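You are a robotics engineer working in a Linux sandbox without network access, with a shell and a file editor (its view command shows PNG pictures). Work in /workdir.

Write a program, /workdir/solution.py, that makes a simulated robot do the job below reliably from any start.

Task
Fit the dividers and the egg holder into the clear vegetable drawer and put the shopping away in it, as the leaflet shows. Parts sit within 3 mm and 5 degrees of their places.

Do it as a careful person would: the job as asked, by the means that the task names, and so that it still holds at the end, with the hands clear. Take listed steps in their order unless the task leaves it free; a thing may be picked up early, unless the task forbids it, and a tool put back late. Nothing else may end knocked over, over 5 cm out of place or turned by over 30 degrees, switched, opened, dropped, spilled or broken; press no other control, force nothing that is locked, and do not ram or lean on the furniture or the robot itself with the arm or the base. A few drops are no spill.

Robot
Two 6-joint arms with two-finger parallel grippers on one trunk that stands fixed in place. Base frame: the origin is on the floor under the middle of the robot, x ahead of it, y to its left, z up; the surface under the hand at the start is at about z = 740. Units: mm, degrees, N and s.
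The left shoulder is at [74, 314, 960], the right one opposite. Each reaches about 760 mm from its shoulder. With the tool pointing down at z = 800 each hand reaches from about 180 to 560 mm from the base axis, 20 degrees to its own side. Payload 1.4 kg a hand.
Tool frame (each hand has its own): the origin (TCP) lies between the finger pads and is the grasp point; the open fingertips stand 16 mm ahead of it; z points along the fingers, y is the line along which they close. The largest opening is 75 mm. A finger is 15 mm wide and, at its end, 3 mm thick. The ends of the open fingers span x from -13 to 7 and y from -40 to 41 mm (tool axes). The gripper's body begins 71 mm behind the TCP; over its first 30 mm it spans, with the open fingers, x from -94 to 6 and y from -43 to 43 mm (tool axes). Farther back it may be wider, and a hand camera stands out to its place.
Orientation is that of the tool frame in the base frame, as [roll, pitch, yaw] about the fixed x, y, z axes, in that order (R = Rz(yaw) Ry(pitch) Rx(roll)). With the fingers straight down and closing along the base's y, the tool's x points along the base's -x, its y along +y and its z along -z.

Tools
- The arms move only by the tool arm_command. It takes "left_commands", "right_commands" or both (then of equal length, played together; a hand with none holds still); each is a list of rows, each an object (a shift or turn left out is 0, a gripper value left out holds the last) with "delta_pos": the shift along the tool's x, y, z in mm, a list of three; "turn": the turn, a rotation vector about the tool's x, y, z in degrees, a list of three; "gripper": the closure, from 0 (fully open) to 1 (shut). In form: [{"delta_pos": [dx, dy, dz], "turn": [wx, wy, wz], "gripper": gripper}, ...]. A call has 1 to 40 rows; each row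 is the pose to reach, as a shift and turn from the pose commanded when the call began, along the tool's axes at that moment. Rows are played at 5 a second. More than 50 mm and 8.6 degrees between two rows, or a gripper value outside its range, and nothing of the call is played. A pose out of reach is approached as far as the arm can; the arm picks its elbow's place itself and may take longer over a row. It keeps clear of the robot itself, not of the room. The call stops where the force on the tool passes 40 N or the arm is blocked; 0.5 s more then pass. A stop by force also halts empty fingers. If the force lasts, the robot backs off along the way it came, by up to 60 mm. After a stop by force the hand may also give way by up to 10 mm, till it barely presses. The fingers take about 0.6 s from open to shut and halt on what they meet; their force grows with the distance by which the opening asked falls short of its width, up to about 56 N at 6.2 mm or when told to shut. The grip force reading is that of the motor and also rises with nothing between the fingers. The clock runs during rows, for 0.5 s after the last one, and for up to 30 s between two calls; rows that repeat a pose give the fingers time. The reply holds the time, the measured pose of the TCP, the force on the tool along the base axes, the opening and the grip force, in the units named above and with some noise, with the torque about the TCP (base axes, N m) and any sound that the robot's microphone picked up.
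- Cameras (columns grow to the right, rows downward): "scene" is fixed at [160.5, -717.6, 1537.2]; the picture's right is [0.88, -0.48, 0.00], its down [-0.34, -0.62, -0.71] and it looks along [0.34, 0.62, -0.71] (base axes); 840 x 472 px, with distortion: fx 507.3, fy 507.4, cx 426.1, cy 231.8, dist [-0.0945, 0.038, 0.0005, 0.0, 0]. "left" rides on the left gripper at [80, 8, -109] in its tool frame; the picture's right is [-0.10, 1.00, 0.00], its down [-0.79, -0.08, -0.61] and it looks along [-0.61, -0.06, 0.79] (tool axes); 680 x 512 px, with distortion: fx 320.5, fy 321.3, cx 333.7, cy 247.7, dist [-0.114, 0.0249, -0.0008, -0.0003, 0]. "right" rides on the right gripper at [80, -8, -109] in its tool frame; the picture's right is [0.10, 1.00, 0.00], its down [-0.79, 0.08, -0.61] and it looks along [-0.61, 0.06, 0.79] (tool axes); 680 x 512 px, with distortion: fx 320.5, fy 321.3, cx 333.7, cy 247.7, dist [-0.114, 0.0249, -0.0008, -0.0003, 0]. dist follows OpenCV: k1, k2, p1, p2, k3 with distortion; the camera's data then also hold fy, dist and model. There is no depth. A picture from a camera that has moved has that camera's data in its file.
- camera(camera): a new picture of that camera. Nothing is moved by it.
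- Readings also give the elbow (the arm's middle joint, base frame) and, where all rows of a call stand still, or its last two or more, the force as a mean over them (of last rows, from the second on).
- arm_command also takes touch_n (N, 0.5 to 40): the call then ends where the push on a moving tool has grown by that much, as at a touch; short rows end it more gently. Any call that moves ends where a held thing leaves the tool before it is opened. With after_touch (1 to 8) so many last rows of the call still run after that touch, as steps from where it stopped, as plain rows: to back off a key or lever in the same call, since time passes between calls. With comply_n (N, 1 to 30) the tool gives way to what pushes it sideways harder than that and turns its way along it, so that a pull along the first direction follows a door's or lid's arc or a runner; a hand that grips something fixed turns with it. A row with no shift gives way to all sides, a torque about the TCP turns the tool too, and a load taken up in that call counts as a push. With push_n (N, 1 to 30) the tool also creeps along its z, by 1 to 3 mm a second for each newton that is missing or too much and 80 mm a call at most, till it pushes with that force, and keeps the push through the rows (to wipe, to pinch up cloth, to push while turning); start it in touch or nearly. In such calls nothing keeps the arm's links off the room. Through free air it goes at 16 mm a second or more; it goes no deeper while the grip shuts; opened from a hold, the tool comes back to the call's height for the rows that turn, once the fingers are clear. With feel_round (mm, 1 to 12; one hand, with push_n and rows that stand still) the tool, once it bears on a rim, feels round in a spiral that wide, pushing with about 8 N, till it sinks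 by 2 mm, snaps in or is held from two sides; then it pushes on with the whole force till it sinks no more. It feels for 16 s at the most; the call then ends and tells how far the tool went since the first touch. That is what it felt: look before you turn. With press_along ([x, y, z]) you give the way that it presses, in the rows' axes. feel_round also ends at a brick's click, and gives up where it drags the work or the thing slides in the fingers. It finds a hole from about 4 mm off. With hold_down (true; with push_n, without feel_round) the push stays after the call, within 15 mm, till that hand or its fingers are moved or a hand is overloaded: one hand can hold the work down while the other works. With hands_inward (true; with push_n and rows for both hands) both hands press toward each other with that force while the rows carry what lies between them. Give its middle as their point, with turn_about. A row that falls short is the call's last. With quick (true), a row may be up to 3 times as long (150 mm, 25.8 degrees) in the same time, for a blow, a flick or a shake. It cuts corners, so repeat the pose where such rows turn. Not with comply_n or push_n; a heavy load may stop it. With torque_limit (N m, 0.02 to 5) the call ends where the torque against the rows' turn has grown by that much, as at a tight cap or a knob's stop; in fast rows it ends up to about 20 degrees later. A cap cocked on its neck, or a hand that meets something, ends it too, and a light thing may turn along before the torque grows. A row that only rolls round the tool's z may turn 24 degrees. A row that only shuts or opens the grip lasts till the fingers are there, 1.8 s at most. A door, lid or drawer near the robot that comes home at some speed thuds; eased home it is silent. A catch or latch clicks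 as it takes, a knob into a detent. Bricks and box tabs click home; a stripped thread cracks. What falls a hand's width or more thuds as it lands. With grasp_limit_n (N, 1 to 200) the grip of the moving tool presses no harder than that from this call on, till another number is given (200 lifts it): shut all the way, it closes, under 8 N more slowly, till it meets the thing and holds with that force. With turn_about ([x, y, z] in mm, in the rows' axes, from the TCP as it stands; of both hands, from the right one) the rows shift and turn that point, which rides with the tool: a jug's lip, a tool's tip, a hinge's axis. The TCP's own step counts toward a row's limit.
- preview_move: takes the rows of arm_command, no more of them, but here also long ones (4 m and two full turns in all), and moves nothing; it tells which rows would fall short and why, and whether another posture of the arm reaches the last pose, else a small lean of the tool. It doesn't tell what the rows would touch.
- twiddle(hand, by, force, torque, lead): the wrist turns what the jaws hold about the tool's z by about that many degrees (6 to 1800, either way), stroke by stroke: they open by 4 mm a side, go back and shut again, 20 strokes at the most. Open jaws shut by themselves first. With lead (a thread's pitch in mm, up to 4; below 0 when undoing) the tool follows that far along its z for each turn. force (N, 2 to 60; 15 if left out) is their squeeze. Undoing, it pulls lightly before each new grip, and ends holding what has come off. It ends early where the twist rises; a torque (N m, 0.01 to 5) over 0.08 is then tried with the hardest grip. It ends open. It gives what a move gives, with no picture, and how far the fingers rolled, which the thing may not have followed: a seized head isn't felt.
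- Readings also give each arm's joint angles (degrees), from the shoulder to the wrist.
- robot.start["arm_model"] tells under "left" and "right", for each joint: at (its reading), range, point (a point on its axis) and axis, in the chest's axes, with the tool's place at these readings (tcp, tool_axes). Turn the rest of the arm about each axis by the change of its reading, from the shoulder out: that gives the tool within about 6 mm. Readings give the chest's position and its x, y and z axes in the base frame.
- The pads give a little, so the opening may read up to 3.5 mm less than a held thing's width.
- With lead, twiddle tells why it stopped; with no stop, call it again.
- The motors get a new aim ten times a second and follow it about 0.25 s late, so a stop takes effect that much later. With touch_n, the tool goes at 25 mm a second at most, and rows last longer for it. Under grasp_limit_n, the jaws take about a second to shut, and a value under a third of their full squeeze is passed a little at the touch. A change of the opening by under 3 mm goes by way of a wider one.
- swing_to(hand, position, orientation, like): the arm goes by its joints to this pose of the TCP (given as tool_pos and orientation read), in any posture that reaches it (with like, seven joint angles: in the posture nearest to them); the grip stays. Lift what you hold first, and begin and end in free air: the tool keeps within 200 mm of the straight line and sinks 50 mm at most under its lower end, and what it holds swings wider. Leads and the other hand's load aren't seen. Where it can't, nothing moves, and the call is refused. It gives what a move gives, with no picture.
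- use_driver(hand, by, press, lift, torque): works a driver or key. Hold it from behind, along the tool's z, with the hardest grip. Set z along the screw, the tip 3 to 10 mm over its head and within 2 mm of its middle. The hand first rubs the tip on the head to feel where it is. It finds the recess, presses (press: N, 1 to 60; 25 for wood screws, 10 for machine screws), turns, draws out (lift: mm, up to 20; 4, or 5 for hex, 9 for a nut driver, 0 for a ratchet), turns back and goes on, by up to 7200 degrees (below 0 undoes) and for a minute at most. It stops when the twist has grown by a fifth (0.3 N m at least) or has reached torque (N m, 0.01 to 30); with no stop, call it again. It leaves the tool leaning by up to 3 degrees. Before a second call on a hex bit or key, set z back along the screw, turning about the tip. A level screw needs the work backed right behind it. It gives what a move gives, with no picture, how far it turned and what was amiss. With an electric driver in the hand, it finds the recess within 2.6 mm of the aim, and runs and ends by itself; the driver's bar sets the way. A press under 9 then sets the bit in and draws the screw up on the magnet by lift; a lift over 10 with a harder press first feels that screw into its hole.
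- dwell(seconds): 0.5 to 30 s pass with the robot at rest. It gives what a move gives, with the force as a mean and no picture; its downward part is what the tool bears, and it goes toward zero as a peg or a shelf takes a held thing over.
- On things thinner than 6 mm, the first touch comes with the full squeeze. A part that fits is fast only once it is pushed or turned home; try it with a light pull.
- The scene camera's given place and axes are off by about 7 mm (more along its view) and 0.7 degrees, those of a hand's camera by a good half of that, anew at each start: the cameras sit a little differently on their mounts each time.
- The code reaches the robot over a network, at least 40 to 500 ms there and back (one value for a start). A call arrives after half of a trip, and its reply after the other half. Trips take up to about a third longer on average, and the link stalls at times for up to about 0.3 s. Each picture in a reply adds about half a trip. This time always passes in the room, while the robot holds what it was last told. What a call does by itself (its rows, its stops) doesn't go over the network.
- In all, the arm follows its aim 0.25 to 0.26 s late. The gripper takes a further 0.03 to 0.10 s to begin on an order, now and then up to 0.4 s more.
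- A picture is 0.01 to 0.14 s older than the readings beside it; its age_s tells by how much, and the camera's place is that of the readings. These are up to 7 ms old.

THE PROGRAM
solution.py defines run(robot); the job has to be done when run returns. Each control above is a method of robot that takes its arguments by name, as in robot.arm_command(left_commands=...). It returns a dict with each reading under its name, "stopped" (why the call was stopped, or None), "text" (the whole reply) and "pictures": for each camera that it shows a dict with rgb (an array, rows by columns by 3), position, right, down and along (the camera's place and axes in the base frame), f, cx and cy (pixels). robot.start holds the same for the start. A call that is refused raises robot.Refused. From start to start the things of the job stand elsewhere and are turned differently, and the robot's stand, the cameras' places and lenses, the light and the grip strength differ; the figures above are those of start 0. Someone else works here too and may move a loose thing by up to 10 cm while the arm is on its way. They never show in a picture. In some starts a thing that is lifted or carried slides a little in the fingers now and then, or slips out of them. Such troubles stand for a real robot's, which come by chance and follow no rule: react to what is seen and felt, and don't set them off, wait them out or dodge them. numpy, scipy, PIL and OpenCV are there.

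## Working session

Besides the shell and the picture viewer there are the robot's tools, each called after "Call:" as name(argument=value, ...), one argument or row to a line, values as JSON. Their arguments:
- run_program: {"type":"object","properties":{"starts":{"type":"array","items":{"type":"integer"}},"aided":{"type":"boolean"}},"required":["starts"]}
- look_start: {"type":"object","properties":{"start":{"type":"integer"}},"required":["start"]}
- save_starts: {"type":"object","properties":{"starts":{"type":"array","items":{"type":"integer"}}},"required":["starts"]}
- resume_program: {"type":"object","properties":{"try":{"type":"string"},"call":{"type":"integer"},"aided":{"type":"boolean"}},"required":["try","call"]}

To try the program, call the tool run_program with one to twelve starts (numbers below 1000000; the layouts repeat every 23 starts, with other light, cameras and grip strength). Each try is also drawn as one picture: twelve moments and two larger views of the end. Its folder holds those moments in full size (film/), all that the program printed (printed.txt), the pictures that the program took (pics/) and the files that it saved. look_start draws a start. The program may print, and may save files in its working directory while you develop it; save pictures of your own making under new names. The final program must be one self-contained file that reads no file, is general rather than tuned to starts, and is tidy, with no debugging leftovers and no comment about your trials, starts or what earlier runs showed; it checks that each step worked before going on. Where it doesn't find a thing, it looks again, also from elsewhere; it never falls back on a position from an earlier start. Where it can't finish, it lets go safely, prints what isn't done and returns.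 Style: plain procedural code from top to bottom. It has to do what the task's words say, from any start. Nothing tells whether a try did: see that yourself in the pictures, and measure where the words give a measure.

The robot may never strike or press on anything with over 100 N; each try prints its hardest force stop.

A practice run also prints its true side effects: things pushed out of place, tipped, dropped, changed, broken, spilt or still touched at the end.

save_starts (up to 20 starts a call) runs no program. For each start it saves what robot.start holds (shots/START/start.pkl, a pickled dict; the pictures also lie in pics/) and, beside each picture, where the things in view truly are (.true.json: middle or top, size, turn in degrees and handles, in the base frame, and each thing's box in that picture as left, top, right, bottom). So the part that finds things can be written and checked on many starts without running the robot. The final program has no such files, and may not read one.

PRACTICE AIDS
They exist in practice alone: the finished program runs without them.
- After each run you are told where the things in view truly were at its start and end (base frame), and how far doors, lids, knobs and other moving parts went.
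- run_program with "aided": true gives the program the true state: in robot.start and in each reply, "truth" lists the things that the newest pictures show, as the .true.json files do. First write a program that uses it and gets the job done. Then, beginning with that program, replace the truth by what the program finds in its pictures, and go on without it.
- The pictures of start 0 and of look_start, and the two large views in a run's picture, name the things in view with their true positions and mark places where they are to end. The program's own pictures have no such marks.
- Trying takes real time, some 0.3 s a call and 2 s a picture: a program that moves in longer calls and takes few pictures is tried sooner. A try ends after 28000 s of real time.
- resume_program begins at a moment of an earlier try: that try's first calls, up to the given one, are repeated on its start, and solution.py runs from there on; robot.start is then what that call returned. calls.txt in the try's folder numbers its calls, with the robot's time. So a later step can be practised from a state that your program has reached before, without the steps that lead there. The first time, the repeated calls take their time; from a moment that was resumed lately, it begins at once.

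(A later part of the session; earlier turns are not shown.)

```bash
cd /workdir; cat dev/src/10_*.py dev/src/20_*.py dev/src/30_*.py
```

```text
"""Fits the dividers and the egg holder into the vegetable drawer and puts the shopping away.

One Kalman filter holds the pose of every thing and the errors of the arms' readings; it is fed
with the outlines that the cameras see. Grasps are searched for against a model of the room, and
every step is checked with a picture. Units: mm, degrees, N. Poses are 4 x 4 matrices.
"""
import cv2
import numpy as np
from scipy.spatial.transform import Rotation

# ---------------------------------------------------------------- poses

X, Y, Z = np.eye(3)


def shift(x=0.0, y=0.0, z=0.0):
    """Translation; arrays give a stack of poses."""
    x, y, z = np.broadcast_arrays(x, y, z)
    pose = np.tile(np.eye(4), x.shape + (1, 1))
    pose[..., :3, 3] = np.stack([x, y, z], -1)
    return pose


def spin(axis, degrees):
    """Rotation about an axis; an array of angles gives a stack of poses."""
    angle = np.radians(degrees)[..., None, None]
    k = cross_matrix(axis)
    pose = np.tile(np.eye(4), angle.shape[:-2] + (1, 1))
    pose[..., :3, :3] += np.sin(angle) * k + (1 - np.cos(angle)) * (k @ k)
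    return pose


def cross_matrix(v):
    return np.array([[0, -v[2], v[1]], [v[2], 0, -v[0]], [-v[1], v[0], 0]])


def inverse(pose):
    return np.linalg.inv(pose)


def carry(pose, points):
    """Points (n x 3) moved by a pose, or by each pose of a stack."""
    return points @ np.swapaxes(pose[..., :3, :3], -1, -2) + pose[..., None, :3, 3]


def moved(pose, offset):
    """The pose shifted along the axes of the frame that it is given in."""
    offset = np.asarray(offset, float)
    return shift(offset[..., 0], offset[..., 1], offset[..., 2]) @ pose


def from_six(six):
    """Pose from a shift and a rotation vector."""
    pose = shift(*six[:3])
    pose[:3, :3] = Rotation.from_rotvec(six[3:], degrees=True).as_matrix()
    return pose


def to_six(pose):
    turn = Rotation.from_matrix(pose[..., :3, :3]).as_rotvec(degrees=True)
    return np.concatenate([pose[..., :3, 3], turn], -1)


def adjoint(pose):
    """Maps a small shift and turn along the pose's own axes to a twist about the base origin."""
    axes = pose[:3, :3]
    turn = np.radians(axes)
    return np.block([[axes, cross_matrix(pose[:3, 3]) @ turn], [np.zeros((3, 3)), turn]])


def norm(v):
    return np.linalg.norm(v, axis=-1)


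def unit(v):
    return v / (norm(v)[..., None] + 1e-12)


def heading(pose):
    return np.degrees(np.arctan2(pose[..., 1, 0], pose[..., 0, 0]))


def slant(pose):
    """Angle between the pose's z axis and the vertical."""
    return np.degrees(np.arccos(np.clip(pose[..., 2, 2], -1, 1)))


def grid(*axes):
    """Every combination of the values, as one flat array for each axis."""
    return [a.ravel().astype(float) for a in np.meshgrid(*axes, indexing='ij')]


def span(low, high, step):
    return np.linspace(low, high, int(np.ceil(abs(high - low) / step)) + 1)


# ---------------------------------------------------------------- the arms

SIDE = {'left': 1, 'right': -1}
OTHER = {'left': 'right', 'right': 'left'}
JOINT_LOW = np.array([-148, -88, 2, -88, 2, -118.0])
JOINT_HIGH = np.array([173, 118, 175, 88, 178, 118.0])
SHOULDER = {hand: np.array([60.0, 300 * side, 960]) for hand, side in SIDE.items()}
UPPER_ARM, FOREARM = 264.0, np.hypot(245, 60)
ELBOW_BEND = np.degrees(np.arctan2(60, 245))
DOWN = spin(Y, 180.0)
FLANGE = shift(-44, 0, -166.3) @ DOWN
FULL_OPEN = 75.0


def pointing(azimuth, tilt, roll=0.0):
    """Tool pointing down, rolled about itself, then tilted toward the azimuth."""
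    return spin(Z, azimuth) @ spin(-Y, tilt) @ spin(Z, roll) @ DOWN


def arm_links(hand, q):
    """The frames of the six joints and of the tool, and each joint's axis in its own frame."""
    side = SIDE[hand]
    axes = [-side * Z, Y, Y, Y, side * X, side * Z]
    offsets = [SHOULDER[hand], (20, 0, 0), (0, 0, UPPER_ARM), (245, 0, 60), (0, 0, -74), (0, 0, 0)]
    angles = q - np.array([0, 0, 90, 90, 90, 0])
    links = [np.eye(4)]
    for k in range(6):
        links.append(links[-1] @ shift(*offsets[k]) @ spin(axes[k], angles[..., k]))
    return links[1:] + [links[-1] @ FLANGE], axes


def forward(hand, q):
    return arm_links(hand, q)[0][-1]


def backward(hand, tool):
    """Joint angles, elbow up, for a tool pose or a stack of them; NaN where the arm is too short."""
    side = SIDE[hand]
    wrist = tool @ inverse(FLANGE)
    arm = wrist[..., :3, 3] - SHOULDER[hand]
    swing = np.degrees(np.arctan2(arm[..., 1], arm[..., 0]))
    turn = spin(Z, -swing) @ wrist
    pitch = np.arctan2(turn[..., 0, 2], turn[..., 2, 2])
    sideways = -np.arcsin(np.clip(turn[..., 1, 2], -1, 1))
    roll = np.arctan2(turn[..., 1, 0], turn[..., 1, 1])
    out = np.hypot(arm[..., 0], arm[..., 1]) - 20 + 74 * np.sin(pitch)
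    up = arm[..., 2] + 74 * np.cos(pitch)
    cosine = (out ** 2 + up ** 2 - UPPER_ARM ** 2 - FOREARM ** 2) / (2 * UPPER_ARM * FOREARM)
    bend = np.arccos(np.where(abs(cosine) < 1, cosine, np.nan))
    lift = np.arctan2(out, up) - np.arctan2(FOREARM * np.sin(bend), UPPER_ARM + FOREARM * np.cos(bend))
    lift, elbow, pitch = np.degrees(lift), np.degrees(bend) + ELBOW_BEND, np.degrees(pitch)
    return np.stack([-side * swing, lift, elbow, pitch - lift - elbow + 180,
                     90 + side * np.degrees(sideways), side * np.degrees(roll)], -1)


def joint_room(q):
    """Degrees left to the nearest joint limit or to the stretched elbow; negative out of reach."""
    room = np.minimum(q - JOINT_LOW, JOINT_HIGH - q).min(-1)
    return np.nan_to_num(np.minimum(room, (q[..., 2] - ELBOW_BEND - 6) / 2), nan=-99)


def gravity_torque(hand, q, load):
    """Rough torque (N m) that the arm's own weight and a load (kg) put on each joint."""
    links, axes = arm_links(hand, q)
    at = [link[..., :3, 3] for link in links]
    masses = [(1, 1.2, (at[1] + at[2]) / 2), (2, 1.0, (at[2] + at[3]) / 2), (3, 0.45, (at[3] + at[4]) / 2),
              (4, 0.4, at[4]), (5, 0.6, at[4] - 70 * links[5][..., :3, 2]), (5, load, at[6])]
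    torque = []
    for k in range(6):
        lever = sum(mass * (centre - at[k]) for link, mass, centre in masses if link >= k)
        torque.append((np.cross(lever, -9.81e-3 * Z) * (links[k][..., :3, :3] @ axes[k])).sum(-1))
    return np.stack(torque, -1)


# ---------------------------------------------------------------- what the things look like
# A thing's frame lies in the middle of its underside, x along its length and z up.
# The drawer's x points away from its handle.

TABLE_Z = 740.0

# Ranges of log brightness, red against blue, and green, each relative to the table's wood.
COLOURS = {
    'clear': [(-0.3, 1.0), (-0.75, -0.3), (-0.08, 0.08)],
    'green': [(-0.4, 1.2), (-0.8, -0.25), (0.13, 0.45)],
    'white': [(0.3, 1.6), (-0.75, -0.4), (-0.08, 0.06)],
    'paper': [(0.4, 1.7), (-0.7, -0.3), (-0.05, 0.08)],
    'shell': [(-0.3, 0.9), (-0.12, 0.3), (-0.05, 0.07)],
    'lit shell': [(0.3, 0.9), (-0.12, 0.25), (-0.05, 0.07)],
    'orange': [(-0.6, 0.9), (0.55, 2.8), (0.0, 0.9)],
    'cream': [(0.0, 1.6), (-0.55, -0.12), (-0.02, 0.2)],
    'pale': [(0.55, 1.6), (-0.55, -0.2), (0.0, 0.1)],
    'leaf': [(0.2, 1.4), (-0.35, 0.1), (0.11, 0.3)],
    'pulp': [(-0.2, 0.85), (-0.45, -0.15), (-0.04, 0.06)],
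    'blue': [(-0.5, 0.8), (-2.0, -0.9), (-0.15, 0.12)],
    'bottle': [(-0.4, 1.5), (-2.0, -0.35), (-0.15, 0.12)],
    'label': [(-0.4, 0.9), (-0.45, 0.2), (-0.7, -0.12)],
    'wrapper': [(-0.4, 1.6), (-0.55, 0.2), (-0.7, 0.2)],
    'dark': [(-2.0, -0.15), (-0.8, -0.1), (-0.12, 0.06)],
}
COLOUR = {name: k for k, name in enumerate(COLOURS)}
COLOUR_RANGE = np.array(list(COLOURS.values()), np.float32)
COLOUR_SOFT = np.array([0.2, 0.08, 0.035], np.float32)


def edge_rows(points, first, second, colour, one_sided=False, radius=0.0):
    """Edge samples: the point, the normals of the two faces that meet there, the colour, whether
    the edge counts only while its first face is turned to the camera, and how it is rounded."""
    points, first, second = (a.reshape(-1, 3) for a in np.broadcast_arrays(points, first, second))
    return np.c_[points - radius * (first + second), first, second,
                 np.tile([COLOUR[colour], one_sided, radius], (len(points), 1))]


def box_edges(half, centre, colour, radii=(0, 0, 0), keep=lambda first, second: True, one_sided=False):
    """Edges of a box. radii: of its lower, upright and upper edges; keep chooses by the faces' normals."""
    half, faces, rows = np.array(half, float), [Y, -Y, X, -X, Z, -Z], []
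    for k, first in enumerate(faces):
        for second in faces[k // 2 * 2 + 2:]:
            if keep(first, second):
                along = np.cross(first, second) * half
                count = int(np.ceil(norm(along) / 1.7))
                steps = (np.arange(count)[:, None] + 0.5) / count * 2 - 1
                points = centre + (first + second) * half + steps * along
                rows.append(edge_rows(points, first, second, colour, one_sided, radii[int(second[2]) + 1]))
    return np.vstack(rows)


def skin_edges(rings, colour):
    """Edges of a mesh given as a stack of rings that run anticlockwise about the stack's way."""
    beside = np.roll(rings, -1, 1)
    face = unit(np.cross(beside[1:] - rings[:-1], rings[1:] - beside[:-1]))
    return np.vstack([edge_rows((rings[1:] + rings[:-1]) / 2, np.roll(face, 1, 1), face, colour),
                      edge_rows((rings + beside)[1:-1] / 2, face[:-1], face[1:], colour)])


def lathe(profile, count=28, squareness=2.0):
    """Rings about z from a profile of (radius, z), with long stretches divided."""
    profile = np.array(profile, float)
    parts = [np.linspace(a, b, int(abs(b[1] - a[1]) / 5) + 1, endpoint=False)
             for a, b in zip(profile, profile[1:])]
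    radius, z = np.vstack(parts + [profile[-1]]).T
    angle = np.arange(count) * 2 * np.pi / count
    ring = np.c_[np.cos(angle), np.sin(angle)]
    ring /= (abs(ring) ** squareness).sum(1, keepdims=True) ** (1 / squareness)
    return np.dstack([radius[:, None, None] * ring, np.tile(z[:, None], count)])


def oval(radius, half_height, squareness, taper=0.0):
    """Profile of a superellipse that stands on z = 0 and narrows upward by taper."""
    angle = np.linspace(-np.pi / 2, np.pi / 2, 19)
    out, up = np.cos(angle), np.sin(angle)
    scale = (abs(out) ** squareness + abs(up) ** squareness) ** (-1 / squareness)
    return np.c_[radius * out * scale * (1 - taper * up * scale), half_height * (1 + up * scale)]


def tray_edges(half_length, half_width, top, sheet, holes, hole_radius, colour):
    """A sheet with round holes that stands on a leg along each long side."""
    rows = [box_edges((half_length, half_width, sheet / 2), (0, 0, top - sheet / 2), colour,
                      keep=lambda first, second: second[2] > 0 or first[1] == 0),
            box_edges((half_length, half_width, top / 2), (0, 0, top / 2), colour,
                      keep=lambda first, second: second[2] <= 0 and first[1] != 0, one_sided=True)]
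    ring = spin(Z, np.arange(0, 360, 12.0))[:, :3, 0]
    for x, y in holes:
        rows.append(edge_rows((x, y, top) + hole_radius * ring, Z, -ring, colour))
        rows.append(edge_rows((x, y, top - sheet) + hole_radius * ring, -Z, -ring, colour))
    return np.vstack(rows)


def solid(half, centre, corner=0.0, rounding=0.0):
    """A box with rounded corners (seen from above) and rounded top and bottom edges."""
    return [*centre, *half, corner, rounding]


def solid_distance(solids, points):
    """Signed distance from points, given relative to each solid's middle."""
    corner, rounding = solids[..., 6], solids[..., 7]
    beyond = abs(points) - solids[..., 3:6]

    def rounded(a, b, radius):
        a, b = a + radius, b + radius
        return np.hypot(np.maximum(a, 0), np.maximum(b, 0)) + np.minimum(np.maximum(a, b), 0) - radius

    return rounded(rounded(beyond[..., 0], beyond[..., 1], corner), beyond[..., 2], rounding)


def kind_of(edges, solids, spots, period=0):
    """period: the turn about z after which it looks the same (0: it is round).
    spots: points on it with the colour that they show, the first one on its z axis."""
    edges = np.vstack(edges)
    return dict(edges=edges, solids=np.array(solids, float), period=period, size=norm(edges[:, :2]).max(),
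                spots=np.array([(*point, COLOUR[colour]) for point, colour in spots], float))


def divider_kind(length, ribs=()):
    solids = [solid((length / 2, 2, 35), (0, 0, 35))] + [solid((5.6, 3, 30), (x, 5 * side, 30)) for x, side in ribs]
    spots = [((x * length, 0, 55), 'green') for x in (0, -0.4, -0.2, 0.2, 0.4)]
    return kind_of([box_edges((length / 2 - 0.4, 1.9, 34.8), (0, 0, 35), 'green')], solids, spots, 360 if ribs else 180)


def drawer_kind():
    handle = ((5.6, 79.4, 8.6), (-126, 0, 73.8))
    edges = [box_edges((119.7, 190, 42.2), (0, 0, 42.2), 'clear', (2.2, 5.4, 0)), box_edges(*handle, 'white', (0.5, 0.5, 0.5))]
    solids = [solid(*handle), solid((120, 190, 1.5), (0, 0, 1.5))]
    for side in (1, -1):
        solids += [solid((1.5, 190, 42.5), (118.5 * side, 0, 42.5)), solid((120, 1.5, 42.5), (0, 188.5 * side, 42.5)),
                   solid((5.6, 3, 33.5), (LONG_SLOT, 184 * side, 33.5)),
                   solid((3, 5.6, 33.5), (-114, CROSS_SLOT * side, 33.5))]
    solids.append(solid((3, 5.6, 33.5), (114, SHORT_SLOT, 33.5)))
    spots = [((x, y, 20), 'clear') for x, y in zip(*grid([0, -100, 100], [0, -165, 165]))]
    return kind_of(edges, solids, spots, 360)


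def holder_kind():
    tab = ((19.5, 1.7, 14), (0, 0, 35.3))
    edges = [tray_edges(71.2, 53, 21.5, 0.8, HOLDER_HOLES, 18, 'white'),
             box_edges(*tab, 'white', keep=lambda first, second: second[2] >= 0)]
    spots = [((x, y, 22), 'white') for x, y in zip(*grid([0, -64, -30, 30, 64], [0]))]
    spots += [((x, y, 22), 'white') for x, y in zip(*grid([-23, 23], [-45, 45]))]
    return kind_of(edges, [solid((71, 53, 11), (0, 0, 11)), solid(*tab)], spots, 180)


def carton_kind():
    spots = [((x, y, 22), 'pulp') for x, y in [(0, 0), *zip(*grid([-90, -33, 33, 90], [-54, 0, 54]))]]
    return kind_of([tray_edges(98.1, 62, 21.2, 1.3, CARTON_HOLES, 18.1, 'pulp')], [solid((98, 62, 11), (0, 0, 11))], spots, 180)


def leaflet_kind():
    """A board that leans back from its lower edge, which is the frame's y axis."""
    tipped = spin(Y, 30.0)
    edges = box_edges((1, 210, 150), (1, 0, 155), 'paper')
    edges = edges[edges[:, 2] < 160]
    edges[:, :9] = (edges[:, :9].reshape(-1, 3) @ tipped[:3, :3].T).reshape(-1, 9)
    steps = [solid((12, 210, 13), tipped[:3, 2] * up + 8 * X) for up in span(13, 340, 28)]
    spots = [(tipped[:3, 2] * up + y * Y, 'paper') for y, up in zip(*grid([0, -203, 203], [6, 90]))]
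    return kind_of([edges], [solid((95, 210, 2), (95, 0, 2))] + steps, spots, 360)


def round_kind(profile, colour, solids, spots):
    return kind_of([skin_edges(lathe(profile), colour)], solids, spots)


def lying(rings, height):
    """Rings about z laid along x at a height."""
    return rings[..., [2, 0, 1]] + height * Z


LONG_SLOT, SHORT_SLOT, CROSS_SLOT = 42.0, -51.0, 62.5
HOLDER_HOLES = list(zip(*grid([-47, 0, 47], [-27, 27])))
CARTON_HOLES = list(zip(*grid([-66, 0, 66], [-33, 33])))
BOTTLE = [(0, 0), (14, 0), (19.2, 3), (19.2, 47.6), (13, 63.5), (13, 69)]
CAP = [(13, 68), (13, 72.3), (0, 72.3)]
RADISH = [(0, -89.2), (12.3, -86.3), (18.3, -74.8), (23.7, -50), (25.8, -19), (26.2, 14), (25.1, 48), (22.5, 69),
          (17.9, 80.6), (7.6, 84.4), (6.6, 89.2), (0, 89.2)]
CAKE = [(0, -61.9), (11.9, -61.4), (19, -57.4), (24.2, -48), (25, -30), (25, 30), (24.2, 48), (19, 57.4), (11.9, 61.4), (0, 61.9)]
RACK_FLOOR = 4.5
RACK_PLACES = {'long divider': (0, 0), 'short divider': (0, 42), 'cross divider 1': (135, 42), 'cross divider 2': (-135, 42)}

KINDS = {
    'drawer': drawer_kind(),
    'long divider': divider_kind(370, [(CROSS_SLOT, 1), (-CROSS_SLOT, 1), (SHORT_SLOT, -1)]),
    'short divider': divider_kind(69),
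    'cross divider': divider_kind(153),
    'egg holder': holder_kind(),
    'carton': carton_kind(),
    'leaflet': leaflet_kind(),
    'egg': round_kind(oval(21.1, 26.4, 2.13, 0.165) + (0, 1.6), 'shell', [solid((21.5, 21.5, 27), (0, 0, 27), 21.5, 21.5)],
                      [((0, 0, 36), 'lit shell'), ((0, 0, 46), 'lit shell')]),
    'mandarin': round_kind(oval(25.7, 18.5, 3.3, 0.03) + (0, 2.1), 'orange', [solid((26.3, 26.3, 20), (0, 0, 20), 26.3, 14)],
                           [((x, y, 25), 'orange') for x, y in [(0, 0), *zip(*grid([-12, 12], [-12, 12]))]]),
    'bottle': kind_of([skin_edges(lathe(BOTTLE), 'bottle'), skin_edges(lathe(CAP), 'blue')],
                      [solid((19.5, 19.5, 26), (0, 0, 26), 19.5, 2), solid((14, 14, 10), (0, 0, 62), 14, 1)],
                      [((0, 0, 72), 'blue'), ((0, 0, 55), 'bottle'), ((0, 0, 30), 'bottle')]),
    'rice cake': kind_of([skin_edges(lying(lathe(CAKE, 28, 3.2) * (1, 0.68, 1), 18.6), 'cream')],
                         [solid((62, 25, 18), (0, 0, 18), 18, 12)],
                         [((0, 0, 26), 'wrapper')] + [((x, y, 26), 'pale') for x, y in zip(*grid([-44, 44], [-8, 8]))]
                         + [((x, y, 34), 'label') for x, y in zip(*grid([-6, 6], [-12, 12]))], 180),
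    'radish': kind_of([skin_edges(lying(lathe(RADISH), 24.8), 'cream')], [solid((90, 26, 25), (0, 0, 25), 25, 25)],
                      [((x, 0, 30), 'pale') for x in (0, -70, -35, 30)] + [((72, 0, 30), 'leaf')], 360),
}


def sort_of(name):
    """Things of one kind are told apart by a number after its name."""
    return name.rstrip(' 123456')


def rack_kind():
    """The rack is known by the dividers that stand in it; its frame lies under the long one."""
    edges, spots = [], []
    for name, (x, y) in RACK_PLACES.items():
        kind = KINDS[sort_of(name)]
        edges.append(kind['edges'][kind['edges'][:, 2] > 25] + np.r_[x, y, RACK_FLOOR, np.zeros(9)])
        spots += [(spot[:3] + (x, y, RACK_FLOOR), 'green') for spot in kind['spots']]
    return kind_of(edges, [solid((220, 35, 10), (0, 21, 10))], spots, 360)


KINDS['rack'] = rack_kind()

# A finger, by tool z: where its far edge is (tool x) and how thick it is.
FINGER = np.array([(-66, -98, 23), (-54, -98, 23), (-50, -80, 22), (-42, -62, 19), (-30, -43, 14.5), (-20, -36.5, 10.3),
                   (-10, -30.2, 6.3), (0, -23.9, 4.45), (8, -18.2, 3.1), (16, -10.9, 1.5)], float)
FINGER_NEAR = 6.5
PAD = 1.3


def finger_corners(z):
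    """The corners of a shut finger's cross-sections."""
    far, thick = (np.interp(z, FINGER[:, 0], FINGER[:, k]) for k in (1, 2))
    near, inner, outer = FINGER_NEAR + 0 * z, PAD + 0 * z, PAD + thick
    return np.array([(near, inner, z), (near, outer, z), (far, outer, z), (far, inner, z)]).transpose(2, 0, 1)


def fingers_kind():
    """The open fingers, whose outline tells where a hand's camera sits."""
    rings = finger_corners(span(-30, 16, 2)) + FULL_OPEN / 2 * Y
    one = np.vstack([skin_edges(rings, 'dark')[:4 * (len(rings) - 1)], edge_rows(rings[-1, :2].mean(0), X, Z, 'dark')])
    return kind_of([one, one * np.r_[np.tile([1, -1, 1], 3), 1, 1, 1]], np.zeros((0, 8)), [])


KINDS['fingers'] = fingers_kind()


def finger_points():
    """Points along a finger's edges and on its back, close enough that no wall fits between them."""
    edges = finger_corners(np.r_[span(16, -30, 3.3), span(-32, -54, 2), -60, -68])
    points = [edges[:, 1], edges[:, 2], edges[::2, 0], edges[::2, 3]]
    for corners in finger_corners(np.r_[16, 10, 2, -8, -18, -28, -38, -46, -54, -68]):
        points.append(np.linspace(corners[1], corners[2], 7)[1:-1])
    return np.vstack(points)


def body_balls():
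    """The gripper's rail, motor and camera, as balls (tool x, y, z and radius)."""
    parts = [(*grid(span(-86, -5, 17), span(-32, 32, 17), [-79]), 14), (*grid([-44], [0], [-105, -125, -145, -165]), 32),
             (*grid(span(-10, 70, 12), [0], [-123]), 9), (*grid([88], [-8, 8], [-121]), 18)]
    return np.vstack([np.stack(np.broadcast_arrays(*part), -1) for part in parts])


FINGER_POINTS, BODY_BALLS = finger_points(), body_balls()


def hand_balls(opening):
    """The whole hand at an opening, as balls in the tool frame."""
    finger = np.c_[FINGER_POINTS + opening / 2 * Y, np.zeros(len(FINGER_POINTS))]
    return np.vstack([finger, finger * (1, -1, 1, 1), BODY_BALLS])


def arm_balls(hand, q):
    """The arm's links as balls in the base frame; q may be a stack."""
    at = [link[..., :3, 3] for link in arm_links(hand, q)[0]]
    balls = []
    for start, end, radius, count in [(at[0] - 70 * Z, at[1], 50, 2), (at[1], at[2], 45, 7), (at[2], at[3], 48, 7),
                                      (at[3], at[4], 42, 3)]:
        for share in np.linspace(0, 1, count):
            centre = start + share * (end - start)
            balls.append(np.concatenate([centre, np.full(centre.shape[:-1] + (1,), radius)], -1))
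    return np.stack(balls, -2)


# ---------------------------------------------------------------- the filter
# Its state is the error of each arm's readings and a small shift and turn of each thing. A thing
# hangs on a parent (nothing, a hand or another thing); the cameras are things without a shape.

FILTER = {}
THINGS = {}
ARMS = {}

# An arm's errors: joint offsets, sag per N m, and a part that changes with the posture.
OFFSET, SAG, PLAY = slice(0, 6), slice(6, 12), slice(12, 18)
PLAY_SD = np.array([0.07, 0.06, 0.06, 0.1, 0.1, 0.1])
ARM_SD = np.r_[0.8, 0.8, 0.8, 3, 3, 3, 0, 0.04, 0.07, 0.25, 0.3, 0, PLAY_SD]
USUAL_SAG = np.array([0, 0.06, 0, 0.55, 0.95, 0])
PLAY_REACH = 25.0
# How far friction keeps each motor behind its aim, and backlash each joint behind its motor.
FRICTION_LAG = np.array([0.15, 0.41, 0.29, 0.22, 0.21, 0.23])
BACKLASH = np.array([0.1, 0.04, 0.03, 0.01, 0.08, 0.05])


def add_state(sd):
    """Adds independent values to the state; returns where they are."""
    count = len(FILTER['mean'])
    FILTER['mean'] = np.r_[FILTER['mean'], np.zeros(len(sd))]
    FILTER['cov'] = np.pad(FILTER['cov'], (0, len(sd)))
    where = slice(count, count + len(sd))
    FILTER['cov'][where, where] = np.diag(np.square(sd))
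    return where


def set_thing(name, parent, pose, sd):
    """Says anew where a thing is relative to its parent, and how surely (along its own axes)."""
    if name not in THINGS:
        THINGS[name] = dict(kind=KINDS.get(sort_of(name)), slot=add_state(np.zeros(6)))
    thing = THINGS[name]
    thing.update(parent=parent, base=pose)
    FILTER['mean'][thing['slot']] = 0
    FILTER['cov'][thing['slot']] = 0
    FILTER['cov'][:, thing['slot']] = 0
    loosen(name, sd)


def spread_of(name, sd, frame=None):
    """Shifts and turns along a thing's own axes that equal the given ones along those of a frame."""
    spread = np.diag(np.array(sd, float))
    return spread if frame is None else np.linalg.solve(adjoint(where(name)), adjoint(frame) @ spread)


def loosen(name, sd, frame=None):
    """The thing may have moved by about so much, along its own axes or those of a frame."""
    slot, spread = THINGS[name]['slot'], spread_of(name, sd, frame)
    FILTER['cov'][slot, slot] += spread @ spread.T


def reading_error(hand, q):
    """How far the joints stand from their readings, and the torque that makes them sag."""
    errors = FILTER['mean'][ARMS[hand]['slot']]
    torque = gravity_torque(hand, q, ARMS[hand]['load'])
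    kept = np.exp(-norm(q - ARMS[hand]['joints']) / PLAY_REACH)[..., None]
    return errors[OFFSET] + (USUAL_SAG + errors[SAG]) * torque + errors[PLAY] * kept, torque


def arm_base(hand):
    """Leads from where the arm is read to be to where its shoulder truly holds it."""
    return where(hand + ' shoulder') @ shift(*-SHOULDER[hand])


def true_tool(hand, q):
    return arm_base(hand) @ forward(hand, q + reading_error(hand, q)[0])


def joints_for(hand, tool):
    """Joint readings at which the tool truly has this pose (or these poses)."""
    true = backward(hand, inverse(arm_base(hand)) @ tool)
    return true - reading_error(hand, true - FILTER['mean'][ARMS[hand]['slot']][OFFSET])[0]


def take_reading(hand, tool):
    """Notes the joint angles that a reading of the tool's pose stands for."""
    arm = ARMS[hand]
    q = backward(hand, tool)
    if np.isfinite(q).all():
        advance_arm(hand, q - BACKLASH * np.clip(np.nan_to_num(backward(hand, arm['aim']) - q) / FRICTION_LAG, -1, 1))


def advance_arm(hand, q):
    """Brings the filter to a new posture of the arm; what was known of the old one fades."""
    arm = ARMS[hand]
    kept = np.exp(-norm(q - arm['joints']) / PLAY_REACH)
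    play = np.arange(arm['slot'].start, arm['slot'].stop)[PLAY]
    FILTER['mean'][play] *= kept
    FILTER['cov'][play] *= kept
    FILTER['cov'][:, play] *= kept
    FILTER['cov'][play, play] += (1 - kept ** 2) * PLAY_SD ** 2
    arm['joints'] = q


def locate(name, known=None):
    """The pose of a hand or thing in the base frame, and its twist for each value of the state."""
    known = {} if known is None else known
    if name in known:
        return known[name]
    pose, twist = np.eye(4), np.zeros((6, len(FILTER['mean'])))
    if name in ARMS:
        q = ARMS[name]['joints']
        error, torque = reading_error(name, q)
        links, axes = arm_links(name, q + error)
        pose, twist = locate(name + ' shoulder', known)
        links, twist = pose @ shift(*-SHOULDER[name]) @ np.array(links), twist.copy()
        joints = np.stack([adjoint(link)[:, 3:] @ axis for link, axis in zip(links, axes)], 1)
        twist[:, ARMS[name]['slot']] = np.c_[joints, joints * torque, joints]
        pose = links[-1]
    elif name is not None:
        thing = THINGS[name]
        pose, twist = locate(thing['parent'], known)
        pose, twist = pose @ thing['base'] @ from_six(FILTER['mean'][thing['slot']]), twist.copy()
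        twist[:, thing['slot']] += adjoint(pose)
    known[name] = pose, twist
    return known[name]


def where(name):
    return locate(name)[0]


def doubt(name, other):
    """Standard deviation of a thing's pose relative to another one, along its own axes."""
    pose, twist = locate(name)
    relative = np.linalg.solve(adjoint(pose), twist - locate(other)[1])
    return np.sqrt(np.diag(relative @ FILTER['cov'] @ relative.T).clip(0))


def hang_on(name, parent):
    """From now on the thing moves with another parent; what is known of its place is kept."""
    (pose, twist), (parent_pose, parent_twist) = locate(name), locate(parent)
    thing = THINGS[name]
    change = np.eye(len(FILTER['mean']))
    change[thing['slot']] = np.linalg.solve(adjoint(pose), twist - parent_twist)
    FILTER['cov'] = change @ FILTER['cov'] @ change.T
    FILTER['mean'][thing['slot']] = 0
    thing.update(parent=parent, base=inverse(parent_pose) @ pose)


def read_pose(reply, hand):
    pose = shift(*reply[hand + '_tool_pos'])
    pose[:3, :3] = Rotation.from_euler('xyz', reply[hand + '_orientation'], degrees=True).as_matrix()
    return pose


def picture_pose(picture):
    u, _, v = np.linalg.svd(np.array([picture['right'], picture['down'], picture['along']]).T)
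    pose = shift(*picture['position'])
    pose[:3, :3] = u @ v
    return pose


def start_filter(start):
    THINGS.clear()
    FILTER.update(mean=np.zeros(0), cov=np.zeros((0, 0)))
    set_thing('scene camera', None, picture_pose(start['pictures']['scene']), [5, 5, 9, 0.5, 0.5, 0.5])
    set_thing('stand', None, shift(60, 0, 960) @ spin(Y, -0.6), [8, 5, 3, 0.3, 0.5, 0.3])
    for hand, side in SIDE.items():
        tool = read_pose(start, hand)
        q = backward(hand, tool)
        set_thing(hand + ' shoulder', 'stand', shift(0, 300 * side, 0), [3, 3, 2, 0.2, 0.2, 0])
        ARMS[hand] = dict(slot=add_state(ARM_SD), joints=q, aim=tool, droop=np.zeros(6),
                          opening=start[hand + '_grip_width'], holds=None, load=0.0)
        set_thing(hand + ' camera', hand, inverse(tool) @ picture_pose(start['pictures'][hand]), [3, 3, 5.5, 0.3, 0.3, 0.3])
        set_thing(hand + ' fingers', hand, np.eye(4), np.zeros(6))
        THINGS[hand + ' fingers']['kind'] = KINDS['fingers']
```

```bash
cd /workdir; cat dev/src/40_*.py
```

```text
# ---------------------------------------------------------------- seeing

RANDOM = np.random.default_rng(0)


def project(view, points):
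    """Pixels of points given in the camera's frame; those that it can't see land far outside."""
    lens = view['picture']
    k1, k2, p1, p2, k3 = lens['dist']
    depth = np.maximum(points[..., 2], 1e-3)
    x, y = points[..., 0] / depth, points[..., 1] / depth
    seen = (x * x + y * y < 3.5) & (depth > 15)
    x, y = np.where(seen, x, -2.5), np.where(seen, y, -2.5)
    r = x * x + y * y
    bulge = 1 + r * (k1 + r * (k2 + r * k3))
    column = lens['f'] * (x * bulge + 2 * p1 * x * y + p2 * (r + 2 * x * x)) + lens['cx']
    row = lens['fy'] * (y * bulge + p1 * (r + 2 * y * y) + 2 * p2 * x * y) + lens['cy']
    return np.where(seen[..., None], np.stack([column, row], -1), -999.0)


def pixel(image, at):
    """Nearest pixels; outside the picture, those of its border."""
    height, width = image.shape[:2]
    return image[np.clip(at[..., 1] + 0.5, 0, height - 1).astype(int), np.clip(at[..., 0] + 0.5, 0, width - 1).astype(int)]


def colour_match(colours, which, shade=0.0):
    """How well colours fit their ranges, from 0 to 1; shade allows them to be that much darker."""
    ranges = COLOUR_RANGE[np.asarray(which, int)] - np.float32([[shade, 0], [0, 0], [0, 0]])
    excess = np.maximum(np.maximum(ranges[..., 0] - colours, colours - ranges[..., 1]), 0) / COLOUR_SOFT
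    return np.exp(-0.5 * (excess ** 2).sum(-1))


def mask_robot(view):
    """Marks the border of the picture and the pixels that the robot may cover."""
    mask = np.zeros(view['colour'].shape[:2], np.uint8)
    cv2.rectangle(mask, (0, 0), (mask.shape[1] - 1, mask.shape[0] - 1), 1, 5)
    to_camera = inverse(where(view['camera']))
    for hand, arm in ARMS.items():
        balls = hand_balls(arm['opening'])
        points = carry(to_camera @ where(hand), balls[:, :3])
        for finger in np.split(points[:2 * len(FINGER_POINTS)], 2):
            for low, high in ((-15, 17), (-33, -13), (-70, -29)):
                at = project(view, finger[(FINGER_POINTS[:, 2] > low) & (FINGER_POINTS[:, 2] < high)])
                if (at > -999).all():
                    hull = cv2.convexHull(at.round().astype(np.int32))
                    cv2.fillConvexPoly(mask, hull, 1)
                    cv2.polylines(mask, [hull], True, 1, int(2 + 5 * view['picture']['f'] / norm(finger[0])))
        links = arm_balls(hand, arm['joints'])
        points = np.vstack([points[-len(BODY_BALLS):], carry(to_camera, links[:, :3])])
        for at, point, radius in zip(project(view, points), points, np.r_[BODY_BALLS[:, 3], links[:, 3]]):
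            if at[0] > -999 and point[2] > 2 * radius:
                cv2.circle(mask, tuple(at.astype(int).tolist()), int((radius + 4) * view['picture']['f'] / point[2]), 1, -1)
    view['masked'] = mask > 0


def make_view(camera, picture):
    """Prepares a picture: its colours relative to the table's wood, and what the robot hides."""
    if camera in ARMS:
        take_reading(camera, picture_pose(picture) @ inverse(THINGS[camera + ' camera']['base']))
    rgb = cv2.GaussianBlur(picture['rgb'].astype(np.float32), (0, 0), 0.8) + 6
    red, green, blue = np.moveaxis(np.log(rgb), -1, 0)
    colour = np.dstack([(red + green + blue) / 3, red - blue, green - (red + blue) / 2])
    view = dict(camera=camera + ' camera', picture=picture, colour=colour,
                arms=postures(), pose=where(camera + ' camera'))
    mask_robot(view)
    table = np.stack(grid(span(240, 820, 8), span(-720, 650, 8), [TABLE_Z]), -1)
    at = project(view, carry(inverse(where(view['camera'])), table))
    at = at[~pixel(view['masked'], at)]
    sample = pixel(colour, at)
    at = at[(abs(sample[:, 1] - 0.65) < 0.3) & (abs(sample[:, 2] - 0.03) < 0.09)]
    lens = THINGS[view['camera']]
    if len(at) > 30:
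        lens['wood'] = np.median(pixel(colour, at), 0), np.median(pixel(rgb, at), 0)
    wood_colour, wood_rgb = lens.get('wood', (np.float32([4.1, 0.6, 0.03]), np.float32([80, 62, 45])))
    view.update(colour=colour - wood_colour, light=rgb / wood_rgb)
    return view


def postures():
    return {hand: (arm['joints'], arm['opening']) for hand, arm in ARMS.items()}


def return_to(arms):
    """Sets the filter's arms to postures that they once had."""
    for hand, (q, opening) in arms.items():
        advance_arm(hand, q)
        ARMS[hand]['opening'] = opening


def outline(view, kind, poses):
    """Outline samples of a kind at a stack of poses in the camera's frame.

    Returns for each sample: its pose's number, its edge, the outward way in the thing's frame,
    the pixel, the outward way in the picture, and pixels per mm."""
    edges = kind['edges']
    eyes = inverse(poses)[:, :3, 3]
    first = eyes @ edges[:, 3:6].T - (edges[:, :3] * edges[:, 3:6]).sum(1)
    second = eyes @ edges[:, 6:9].T - (edges[:, :3] * edges[:, 6:9]).sum(1)
    which, k = np.nonzero((first * second < 0) & ((first > 0) | (edges[:, 10] == 0)))
    edges = edges[k]
    outward = unit(edges[:, 3:6] * abs(second[which, k, None]) + edges[:, 6:9] * abs(first[which, k, None]))
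    edges[:, :3] += edges[:, 11:12] * outward
    axes = poses[which, :3, :3]
    point = np.einsum('nij,nj->ni', axes, edges[:, :3]) + poses[which, :3, 3]
    way = np.einsum('nij,nj->ni', axes, outward)
    at = project(view, point)
    tangent = unit(project(view, point + 0.2 * unit(np.cross(point, way))) - at)
    normal = np.c_[tangent[:, 1], -tangent[:, 0]]
    scale = ((project(view, point + 0.2 * way) - at) * normal).sum(1) / 0.2
    return which, edges, outward, at, normal, scale


def room_solids(names, known=None):
    """The solids of these things: for each the pose of its middle in the base frame, and its row."""
    poses, rows = [np.zeros((0, 4, 4))], [np.zeros((0, 8))]
    for name in names:
        solids = THINGS[name]['kind']['solids']
        poses.append(locate(name, known)[0] @ shift(*solids[:, :3].T))
        rows.append(solids)
    return np.concatenate(poses), np.concatenate(rows)


def hidden(points, eye, solids):
    """Which of the points have a solid between them and the eye."""
    poses, rows = solids
    to_solid = inverse(poses)
    start = carry(to_solid, points)
    way = carry(to_solid, eye[None]) - start + 1e-9
    ends = np.stack([(sign * (rows[:, None, 3:6] + 0.5) - start) / way for sign in (-1, 1)])
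    enter, leave = np.maximum(ends.min(0).max(-1), 1.5 / norm(way)), np.minimum(ends.max(0).min(-1), 1)
    s, k = np.nonzero(enter < leave)
    share = enter[s, k] + (leave - enter)[s, k] * np.array([[0.25], [0.5], [0.75]])
    inside = solid_distance(rows[s], start[s, k] + share[..., None] * way[s, k]).min(0) < 0.5
    return np.isin(np.arange(len(points)), k[inside])


def edge_candidates(view, at, normal, colours, reach, masked):
    """The likeliest edges along each sample's normal: their offsets (pixels) and weights."""
    steps = np.arange(-reach - 3, reach + 4)
    line = at[:, None] + steps[:, None] * normal[:, None]
    profile = 0
    for aside in (-1.5, 0, 1.5):
        spots = (line + aside * normal[:, None, ::-1] * (1, -1)).astype(np.float32)
        profile = profile + cv2.remap(view['light'], spots[..., 0], spots[..., 1], cv2.INTER_LINEAR,
                                      borderMode=cv2.BORDER_REPLICATE) / 3
    slope = norm(profile[:, 4:-2] - profile[:, 2:-4])
    before, middle, after = slope[:, :-2], slope[:, 1:-1], slope[:, 2:]
    offset = steps[4:-4] + np.clip((before - after) / (2 * (before - 2 * middle + after) - 1e-9), -0.5, 0.5)
    lit, shaded = (colour_match(pixel(view['colour'], line), colours[:, None], shade) for shade in (0, 1.1))
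    match = 0.15 * lit + 0.85 * shaded
    inner, outer = np.maximum(match[:, 1:-7], match[:, 2:-6]), match[:, 7:-1]
    contrast = middle / norm(profile[:, 4:-4])
    weight = contrast ** 2 / (contrast ** 2 + 0.04 ** 2) * inner * (1 - 0.25 * outer)
    weight *= (middle > before) & (middle >= after) & ~(masked & pixel(view['masked'], line[:, 4:-4]))
    best = np.argsort(-weight, 1)[:, :4]
    return np.take_along_axis(offset, best, 1), np.take_along_axis(weight, best, 1)


def fit_outline(view, kind, camera, pose, solids, mean, cov):
    """Fits a kind's outline to a picture, given a prior on the shift and turn from its pose.

    Returns None where too little of it is in sight."""
    start = pose @ from_six(mean)
    _, edges, outward, at, normal, scale = outline(view, kind, (inverse(camera) @ start)[None])
    masked = kind is not KINDS['fingers']
    keep = np.flatnonzero(~pixel(view['masked'], at) if masked else at[:, 0] > 0)
    cells = np.c_[at[keep] // 5, normal[keep] > 0]
    keep = keep[np.unique(cells, axis=0, return_index=True)[1]]
    keep = keep[~hidden(carry(start, edges[keep, :3]), camera[:3, 3], solids)]
    if len(keep) < 8:
        return None
    edges, outward, at, normal, scale = (a[keep] for a in (edges, outward, at, normal, scale))
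    rate = scale[:, None] * np.c_[outward, np.radians(np.cross(edges[:, :3], outward))]
    spread = np.percentile(np.sqrt(((rate @ cov) * rate).sum(1).clip(0)), 90)
    offset, weight = edge_candidates(view, at, normal, edges[:, 9], int(np.clip(2.5 * spread + 5, 6, 60)), masked)
    noise = np.hypot(0.5, 0.2 * scale)
    values, vectors = np.linalg.eigh(cov)
    root = vectors * np.sqrt(values.clip(0))
    white = rate @ root

    def closeness(guess, blur):
        miss = (offset - (guess @ white.T)[..., None]) / np.hypot(noise, blur)[:, None]
        return weight * np.exp(-0.5 * miss ** 2)

    def merit(guess, blur):
        return np.log(closeness(guess, blur).max(-1) + 0.2).sum(-1) - (guess ** 2).sum(-1)

    guesses, width = np.zeros((1, 6)), 1.3
    while spread * width > 1.5:
        drawn = guesses[RANDOM.integers(len(guesses), size=400)] + RANDOM.normal(size=(400, 6)) * width
        drawn, width = np.vstack([guesses, drawn]), width / 2
        guesses = drawn[np.argsort(-merit(drawn, spread * width * 0.7))[:12]]
    for blur in (1.5, 1.0, 0.7, 0.5, 0.3, 0, 0):
        close = closeness(guesses, blur)
        share = close / (close.sum(-1, keepdims=True) + 0.08) / (noise ** 2 + blur ** 2)[:, None] / 3
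        normal_matrix = np.einsum('gn,ni,nj->gij', share.sum(-1), white, white) + np.eye(6)
        guesses = np.linalg.solve(normal_matrix, ((share * offset).sum(-1) @ white)[..., None])[..., 0]
    best = np.argmax(merit(guesses, 0))
    information = rate.T @ (share[best].sum(-1)[:, None] * rate)
    return dict(count=len(keep), support=closeness(guesses[best], 1.0).max(-1).mean(), surprise=norm(guesses[best]),
                change=root @ guesses[best], information=information,
                pull=rate.T @ (share[best] * offset).sum(-1) + information @ mean,
                DEBUG=(edges, outward, at, normal, scale, offset, close[best], rate))


def shaped_things():
    return [name for name, thing in THINGS.items() if thing['kind'] and thing['kind'] is not KINDS['fingers']
            and not thing.get('lost')]


def solids_around(name, known=None):
    return room_solids([other for other in shaped_things() if other != name and 'fingers' not in name], known)


def fit_all(view):
    """Updates the filter with the outline of each thing that should be in sight; returns their fits."""
    hand = THINGS[view['camera']]['parent']
    names = sorted((name for name in shaped_things() if name != 'rack'), key=lambda name: -THINGS[name]['kind']['size'])
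    if hand and ARMS[hand]['opening'] > FULL_OPEN - 0.6:
        names.insert(0, hand + ' fingers')
    prior_mean, prior_cov = FILTER['mean'].copy(), FILTER['cov'].copy()
    for _ in range(3):
        mask_robot(view)
        known, fits = {}, {}
        camera, camera_twist = locate(view['camera'], known)
        mean, cov = prior_mean.copy(), prior_cov.copy()
        for name in names:
            pose, twist = locate(name, known)
            kind = THINGS[name]['kind']
            relative = np.linalg.solve(adjoint(pose), twist - camera_twist)
            expected, shared = relative @ (mean - FILTER['mean']), cov @ relative.T
            fit = fit_outline(view, kind, camera, pose, solids_around(name, known), expected, relative @ shared)
            if fit is None:
                continue
            fits[name] = fit
            fit['good'] = fit['support'] > 0.42 and fit['surprise'] < 5
            if fit['good']:
                floor = np.diag(np.square([0.25] * 3 + [np.degrees(0.25 / kind['size'])] * 3))
                soften = inverse(np.eye(6) + fit['information'] @ floor)
                information, pull = soften @ fit['information'], soften @ fit['pull']
                gain = shared @ inverse(np.eye(6) + information @ relative @ shared)
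                mean = mean + gain @ (pull - information @ expected)
                cov = cov - gain @ information @ shared.T
        FILTER.update(mean=mean, cov=(cov + cov.T) / 2)
        view['pose'] = where(view['camera'])
        if norm(to_six(inverse(camera) @ view['pose']) * (1, 1, 1, 4, 4, 4)) < 4:
            break
    return fits


def stray_of(name):
    """How far a thing may have slid in the fingers or been nudged, and along which axes."""
    parent = THINGS[name]['parent']
    if parent in ARMS:
        return [5, 0.3, 6, 1, 10, 1], where(parent)
    if 'divider' in name:
        return [2, 2, 3, 1, 1, 1], where(name)
    lean = 4 * (sort_of(name) in ('egg', 'mandarin'))
    return [5, 5, 1.5 * (parent is not None), lean, lean, 200 / THINGS[name]['kind']['size']], where(name)


def has_strayed(view, name, fit):
    """Whether the picture shows a thing clearly better a little aside of where it is thought to be."""
    if fit['count'] < 20 or 'fingers' in name or (fit['good'] and fit['support'] > 0.7):
        return False
    spread = spread_of(name, *stray_of(name))
    wider = fit_outline(view, THINGS[name]['kind'], view['pose'], where(name), solids_around(name), np.zeros(6),
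                        spread @ spread.T + np.diag(doubt(name, view['camera']) ** 2))
    return bool(wider) and wider['support'] > max(0.55, fit['support'] + (0.12 if fit['surprise'] < 5 else -0.03))


def track(view):
    """Takes a picture into the filter. Returns the fit of each thing that should be in sight."""
    now = postures()
    return_to(view['arms'])
    before = dict(mean=FILTER['mean'].copy(), cov=FILTER['cov'].copy())
    fits = fit_all(view)
    strays = [name for name, fit in fits.items() if has_strayed(view, name, fit)]
    if strays:
        DEBUG('  strays', {name: round(fits[name]['support'], 2) for name in strays})
        FILTER.update(before)
        for name in strays:
            loosen(name, *stray_of(name))
        fits = fit_all(view)
    return_to(now)
    return fits


def edge_maps(view):
    """How much each pixel looks like an edge, for eight ways of its normal."""
    if 'edge maps' not in view:
        light = cv2.GaussianBlur(view['light'], (0, 0), 1.0)
        across, down = (cv2.Sobel(light, -1, *way) / 4 / norm(light)[..., None] for way in ((1, 0), (0, 1)))
        slopes = np.array([np.minimum(norm(across * np.cos(a) + down * np.sin(a)), 0.1) for a in np.arange(8) * np.pi / 8])
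        ridges = np.maximum(slopes - np.roll(slopes, 4, 0), 0).astype(np.float32) * 10
        view['edge maps'] = np.dstack([cv2.GaussianBlur(cv2.dilate(ridge, np.ones((3, 3))), (0, 0), 1.5) for ridge in ridges])
    return view['edge maps']


def colour_score(view, kind, poses):
    """For poses in the camera's frame: the summed match of the spots in sight, and their number."""
    at = project(view, carry(poses, kind['spots'][:, :3]))
    seen = ~pixel(view['masked'], at)
    return (colour_match(pixel(view['colour'], at), kind['spots'][:, 3]) * seen).sum(1), seen.sum(1)


def outline_score(view, kind, poses):
    """The same for the outline."""
    total, count = np.zeros(len(poses)), np.zeros(len(poses))
    sparse = dict(edges=kind['edges'][np.random.default_rng(0).permutation(len(kind['edges']))[:450]])
    for start in range(0, len(poses), 500):
        which, edges, _, at, normal, _ = outline(view, sparse, poses[start:start + 500])
        seen = ~pixel(view['masked'], at)
        which, edges, at, normal = which[seen] + start, edges[seen], at[seen], normal[seen]
        way = np.round(np.arctan2(normal[:, 1], normal[:, 0]) * 8 / np.pi).astype(int) % 8
        score = pixel(edge_maps(view), at)[np.arange(len(at)), way]
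        score *= colour_match(pixel(view['colour'], at - 4 * normal), edges[:, 9])
        total += np.bincount(which, score, len(poses))
        count += np.bincount(which, minlength=len(poses))
    return total, count


def pooled(scorer, views, kind, poses, slack):
    """A score's mean over all that the pictures show of each pose; slack favours what is well seen."""
    sums = np.zeros((2, len(poses)))
    for view in views:
        to_camera = inverse(view['pose'])
        middles = carry(to_camera, poses[:, :3, 3])
        margin = kind['size'] * view['picture']['f'] / norm(middles)[:, None]
        at = project(view, middles)
        near = ((at > -margin) & (at < view['masked'].shape[::-1] + margin)).all(1)
        near &= norm(middles) < 1.9 * view['picture']['f'] + kind['size'] + 3000 * (view['camera'] == 'scene camera')
        if near.any():
            sums[:, near] += scorer(view, kind, to_camera @ poses[near])
    return sums[0] / (sums[1] + slack)


def on_table(x, y, yaw=0.0):
    return shift(x, y, TABLE_Z) @ spin(Z, yaw)


def propose(views, kind, places, yaws, wanted):
    """The likeliest poses of a kind, well apart from each other, among these places and turns."""
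    middle = dict(spots=kind['spots'][:1], size=0)
    places = places[pooled(colour_score, views, middle, places, 0.3) > 0.25]
    poses = (places[:, None] @ spin(Z, yaws)).reshape(-1, 4, 4)
    if len(poses) == 0:
        return []
    colour = pooled(colour_score, views, kind, poses, 0.3 * len(kind['spots']))
    best = np.argsort(-colour)[:1500]
    best = best[colour[best] >= 0.4 * colour.max()]
    poses, score = poses[best], pooled(outline_score, views, kind, poses[best], 25) * colour[best]
    chosen = []
    while len(chosen) < wanted and score.max() > 0.02:
        chosen.append(poses[np.argmax(score)])
        score[norm(poses[:, :3, 3] - chosen[-1][:3, 3]) < 20] = 0
    return chosen


def confirm(views, kind, pose, solids):
    """How well the pictures bear out a kind at about this pose, from 0 to 1."""
    cov = np.diag(np.square([3, 3, 1.5, 0.4, 0.4, 3 if kind['period'] else 0.01]))
    fits = [(view, fit_outline(view, kind, view['pose'], pose, solids, np.zeros(6), cov)) for view in views]
    fits = [(view, fit) for view, fit in fits if fit]
    if not fits:
        return 0.0
    support = sum(fit['support'] * fit['count'] for _, fit in fits) / (sum(fit['count'] for _, fit in fits) + 10)
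    return support * np.sqrt(pooled(colour_score, [view for view, _ in fits], kind, pose[None], 0.1)[0])


def distance_to(solids, points):
    """Distance from each point to the nearest solid."""
    poses, rows = solids
    return solid_distance(rows[:, None], carry(inverse(poses), points)).min(0, initial=999)


def free_places(leave_out=()):
    """Places all over the table on which no known thing stands."""
    places = on_table(*grid(span(230, 830, 5), span(-740, 660, 5)))
    solids = room_solids([name for name in shaped_things() if name not in leave_out])
    return places[distance_to(solids, places[:, :3, 3] + 8 * Z) > 12]


def find(names, views, places, yaws=None):
    """Looks for things of one kind at these places; returns the names of those that it found."""
    kind = KINDS[sort_of(names[0])]
    yaws = np.arange(0, kind['period'] or 1, 8.0) if yaws is None else np.array(yaws)
    solids = room_solids([name for name in shaped_things() if name not in names])
    core = kind['solids'][:1, :3] + Z
    scored = [(confirm(views, kind, pose, solids), pose) for pose in propose(views, kind, places, yaws, len(names) + 4)]
    found = []
    DEBUG(names[0], ' '.join('%.2f(%d,%d,%d)' % (score, *pose[:2, 3], heading(pose)) for score, pose in scored))
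    for score, pose in sorted(scored, key=lambda pair: -pair[0]):
        if score > 0.3 and len(found) < len(names) and distance_to(room_solids(found), carry(pose, core))[0] > 12:
            found.append(names[len(found)])
            set_thing(found[-1], None, pose, [5, 5, 0.3, 0, 0, 4 if kind['period'] else 0])
    return found
```

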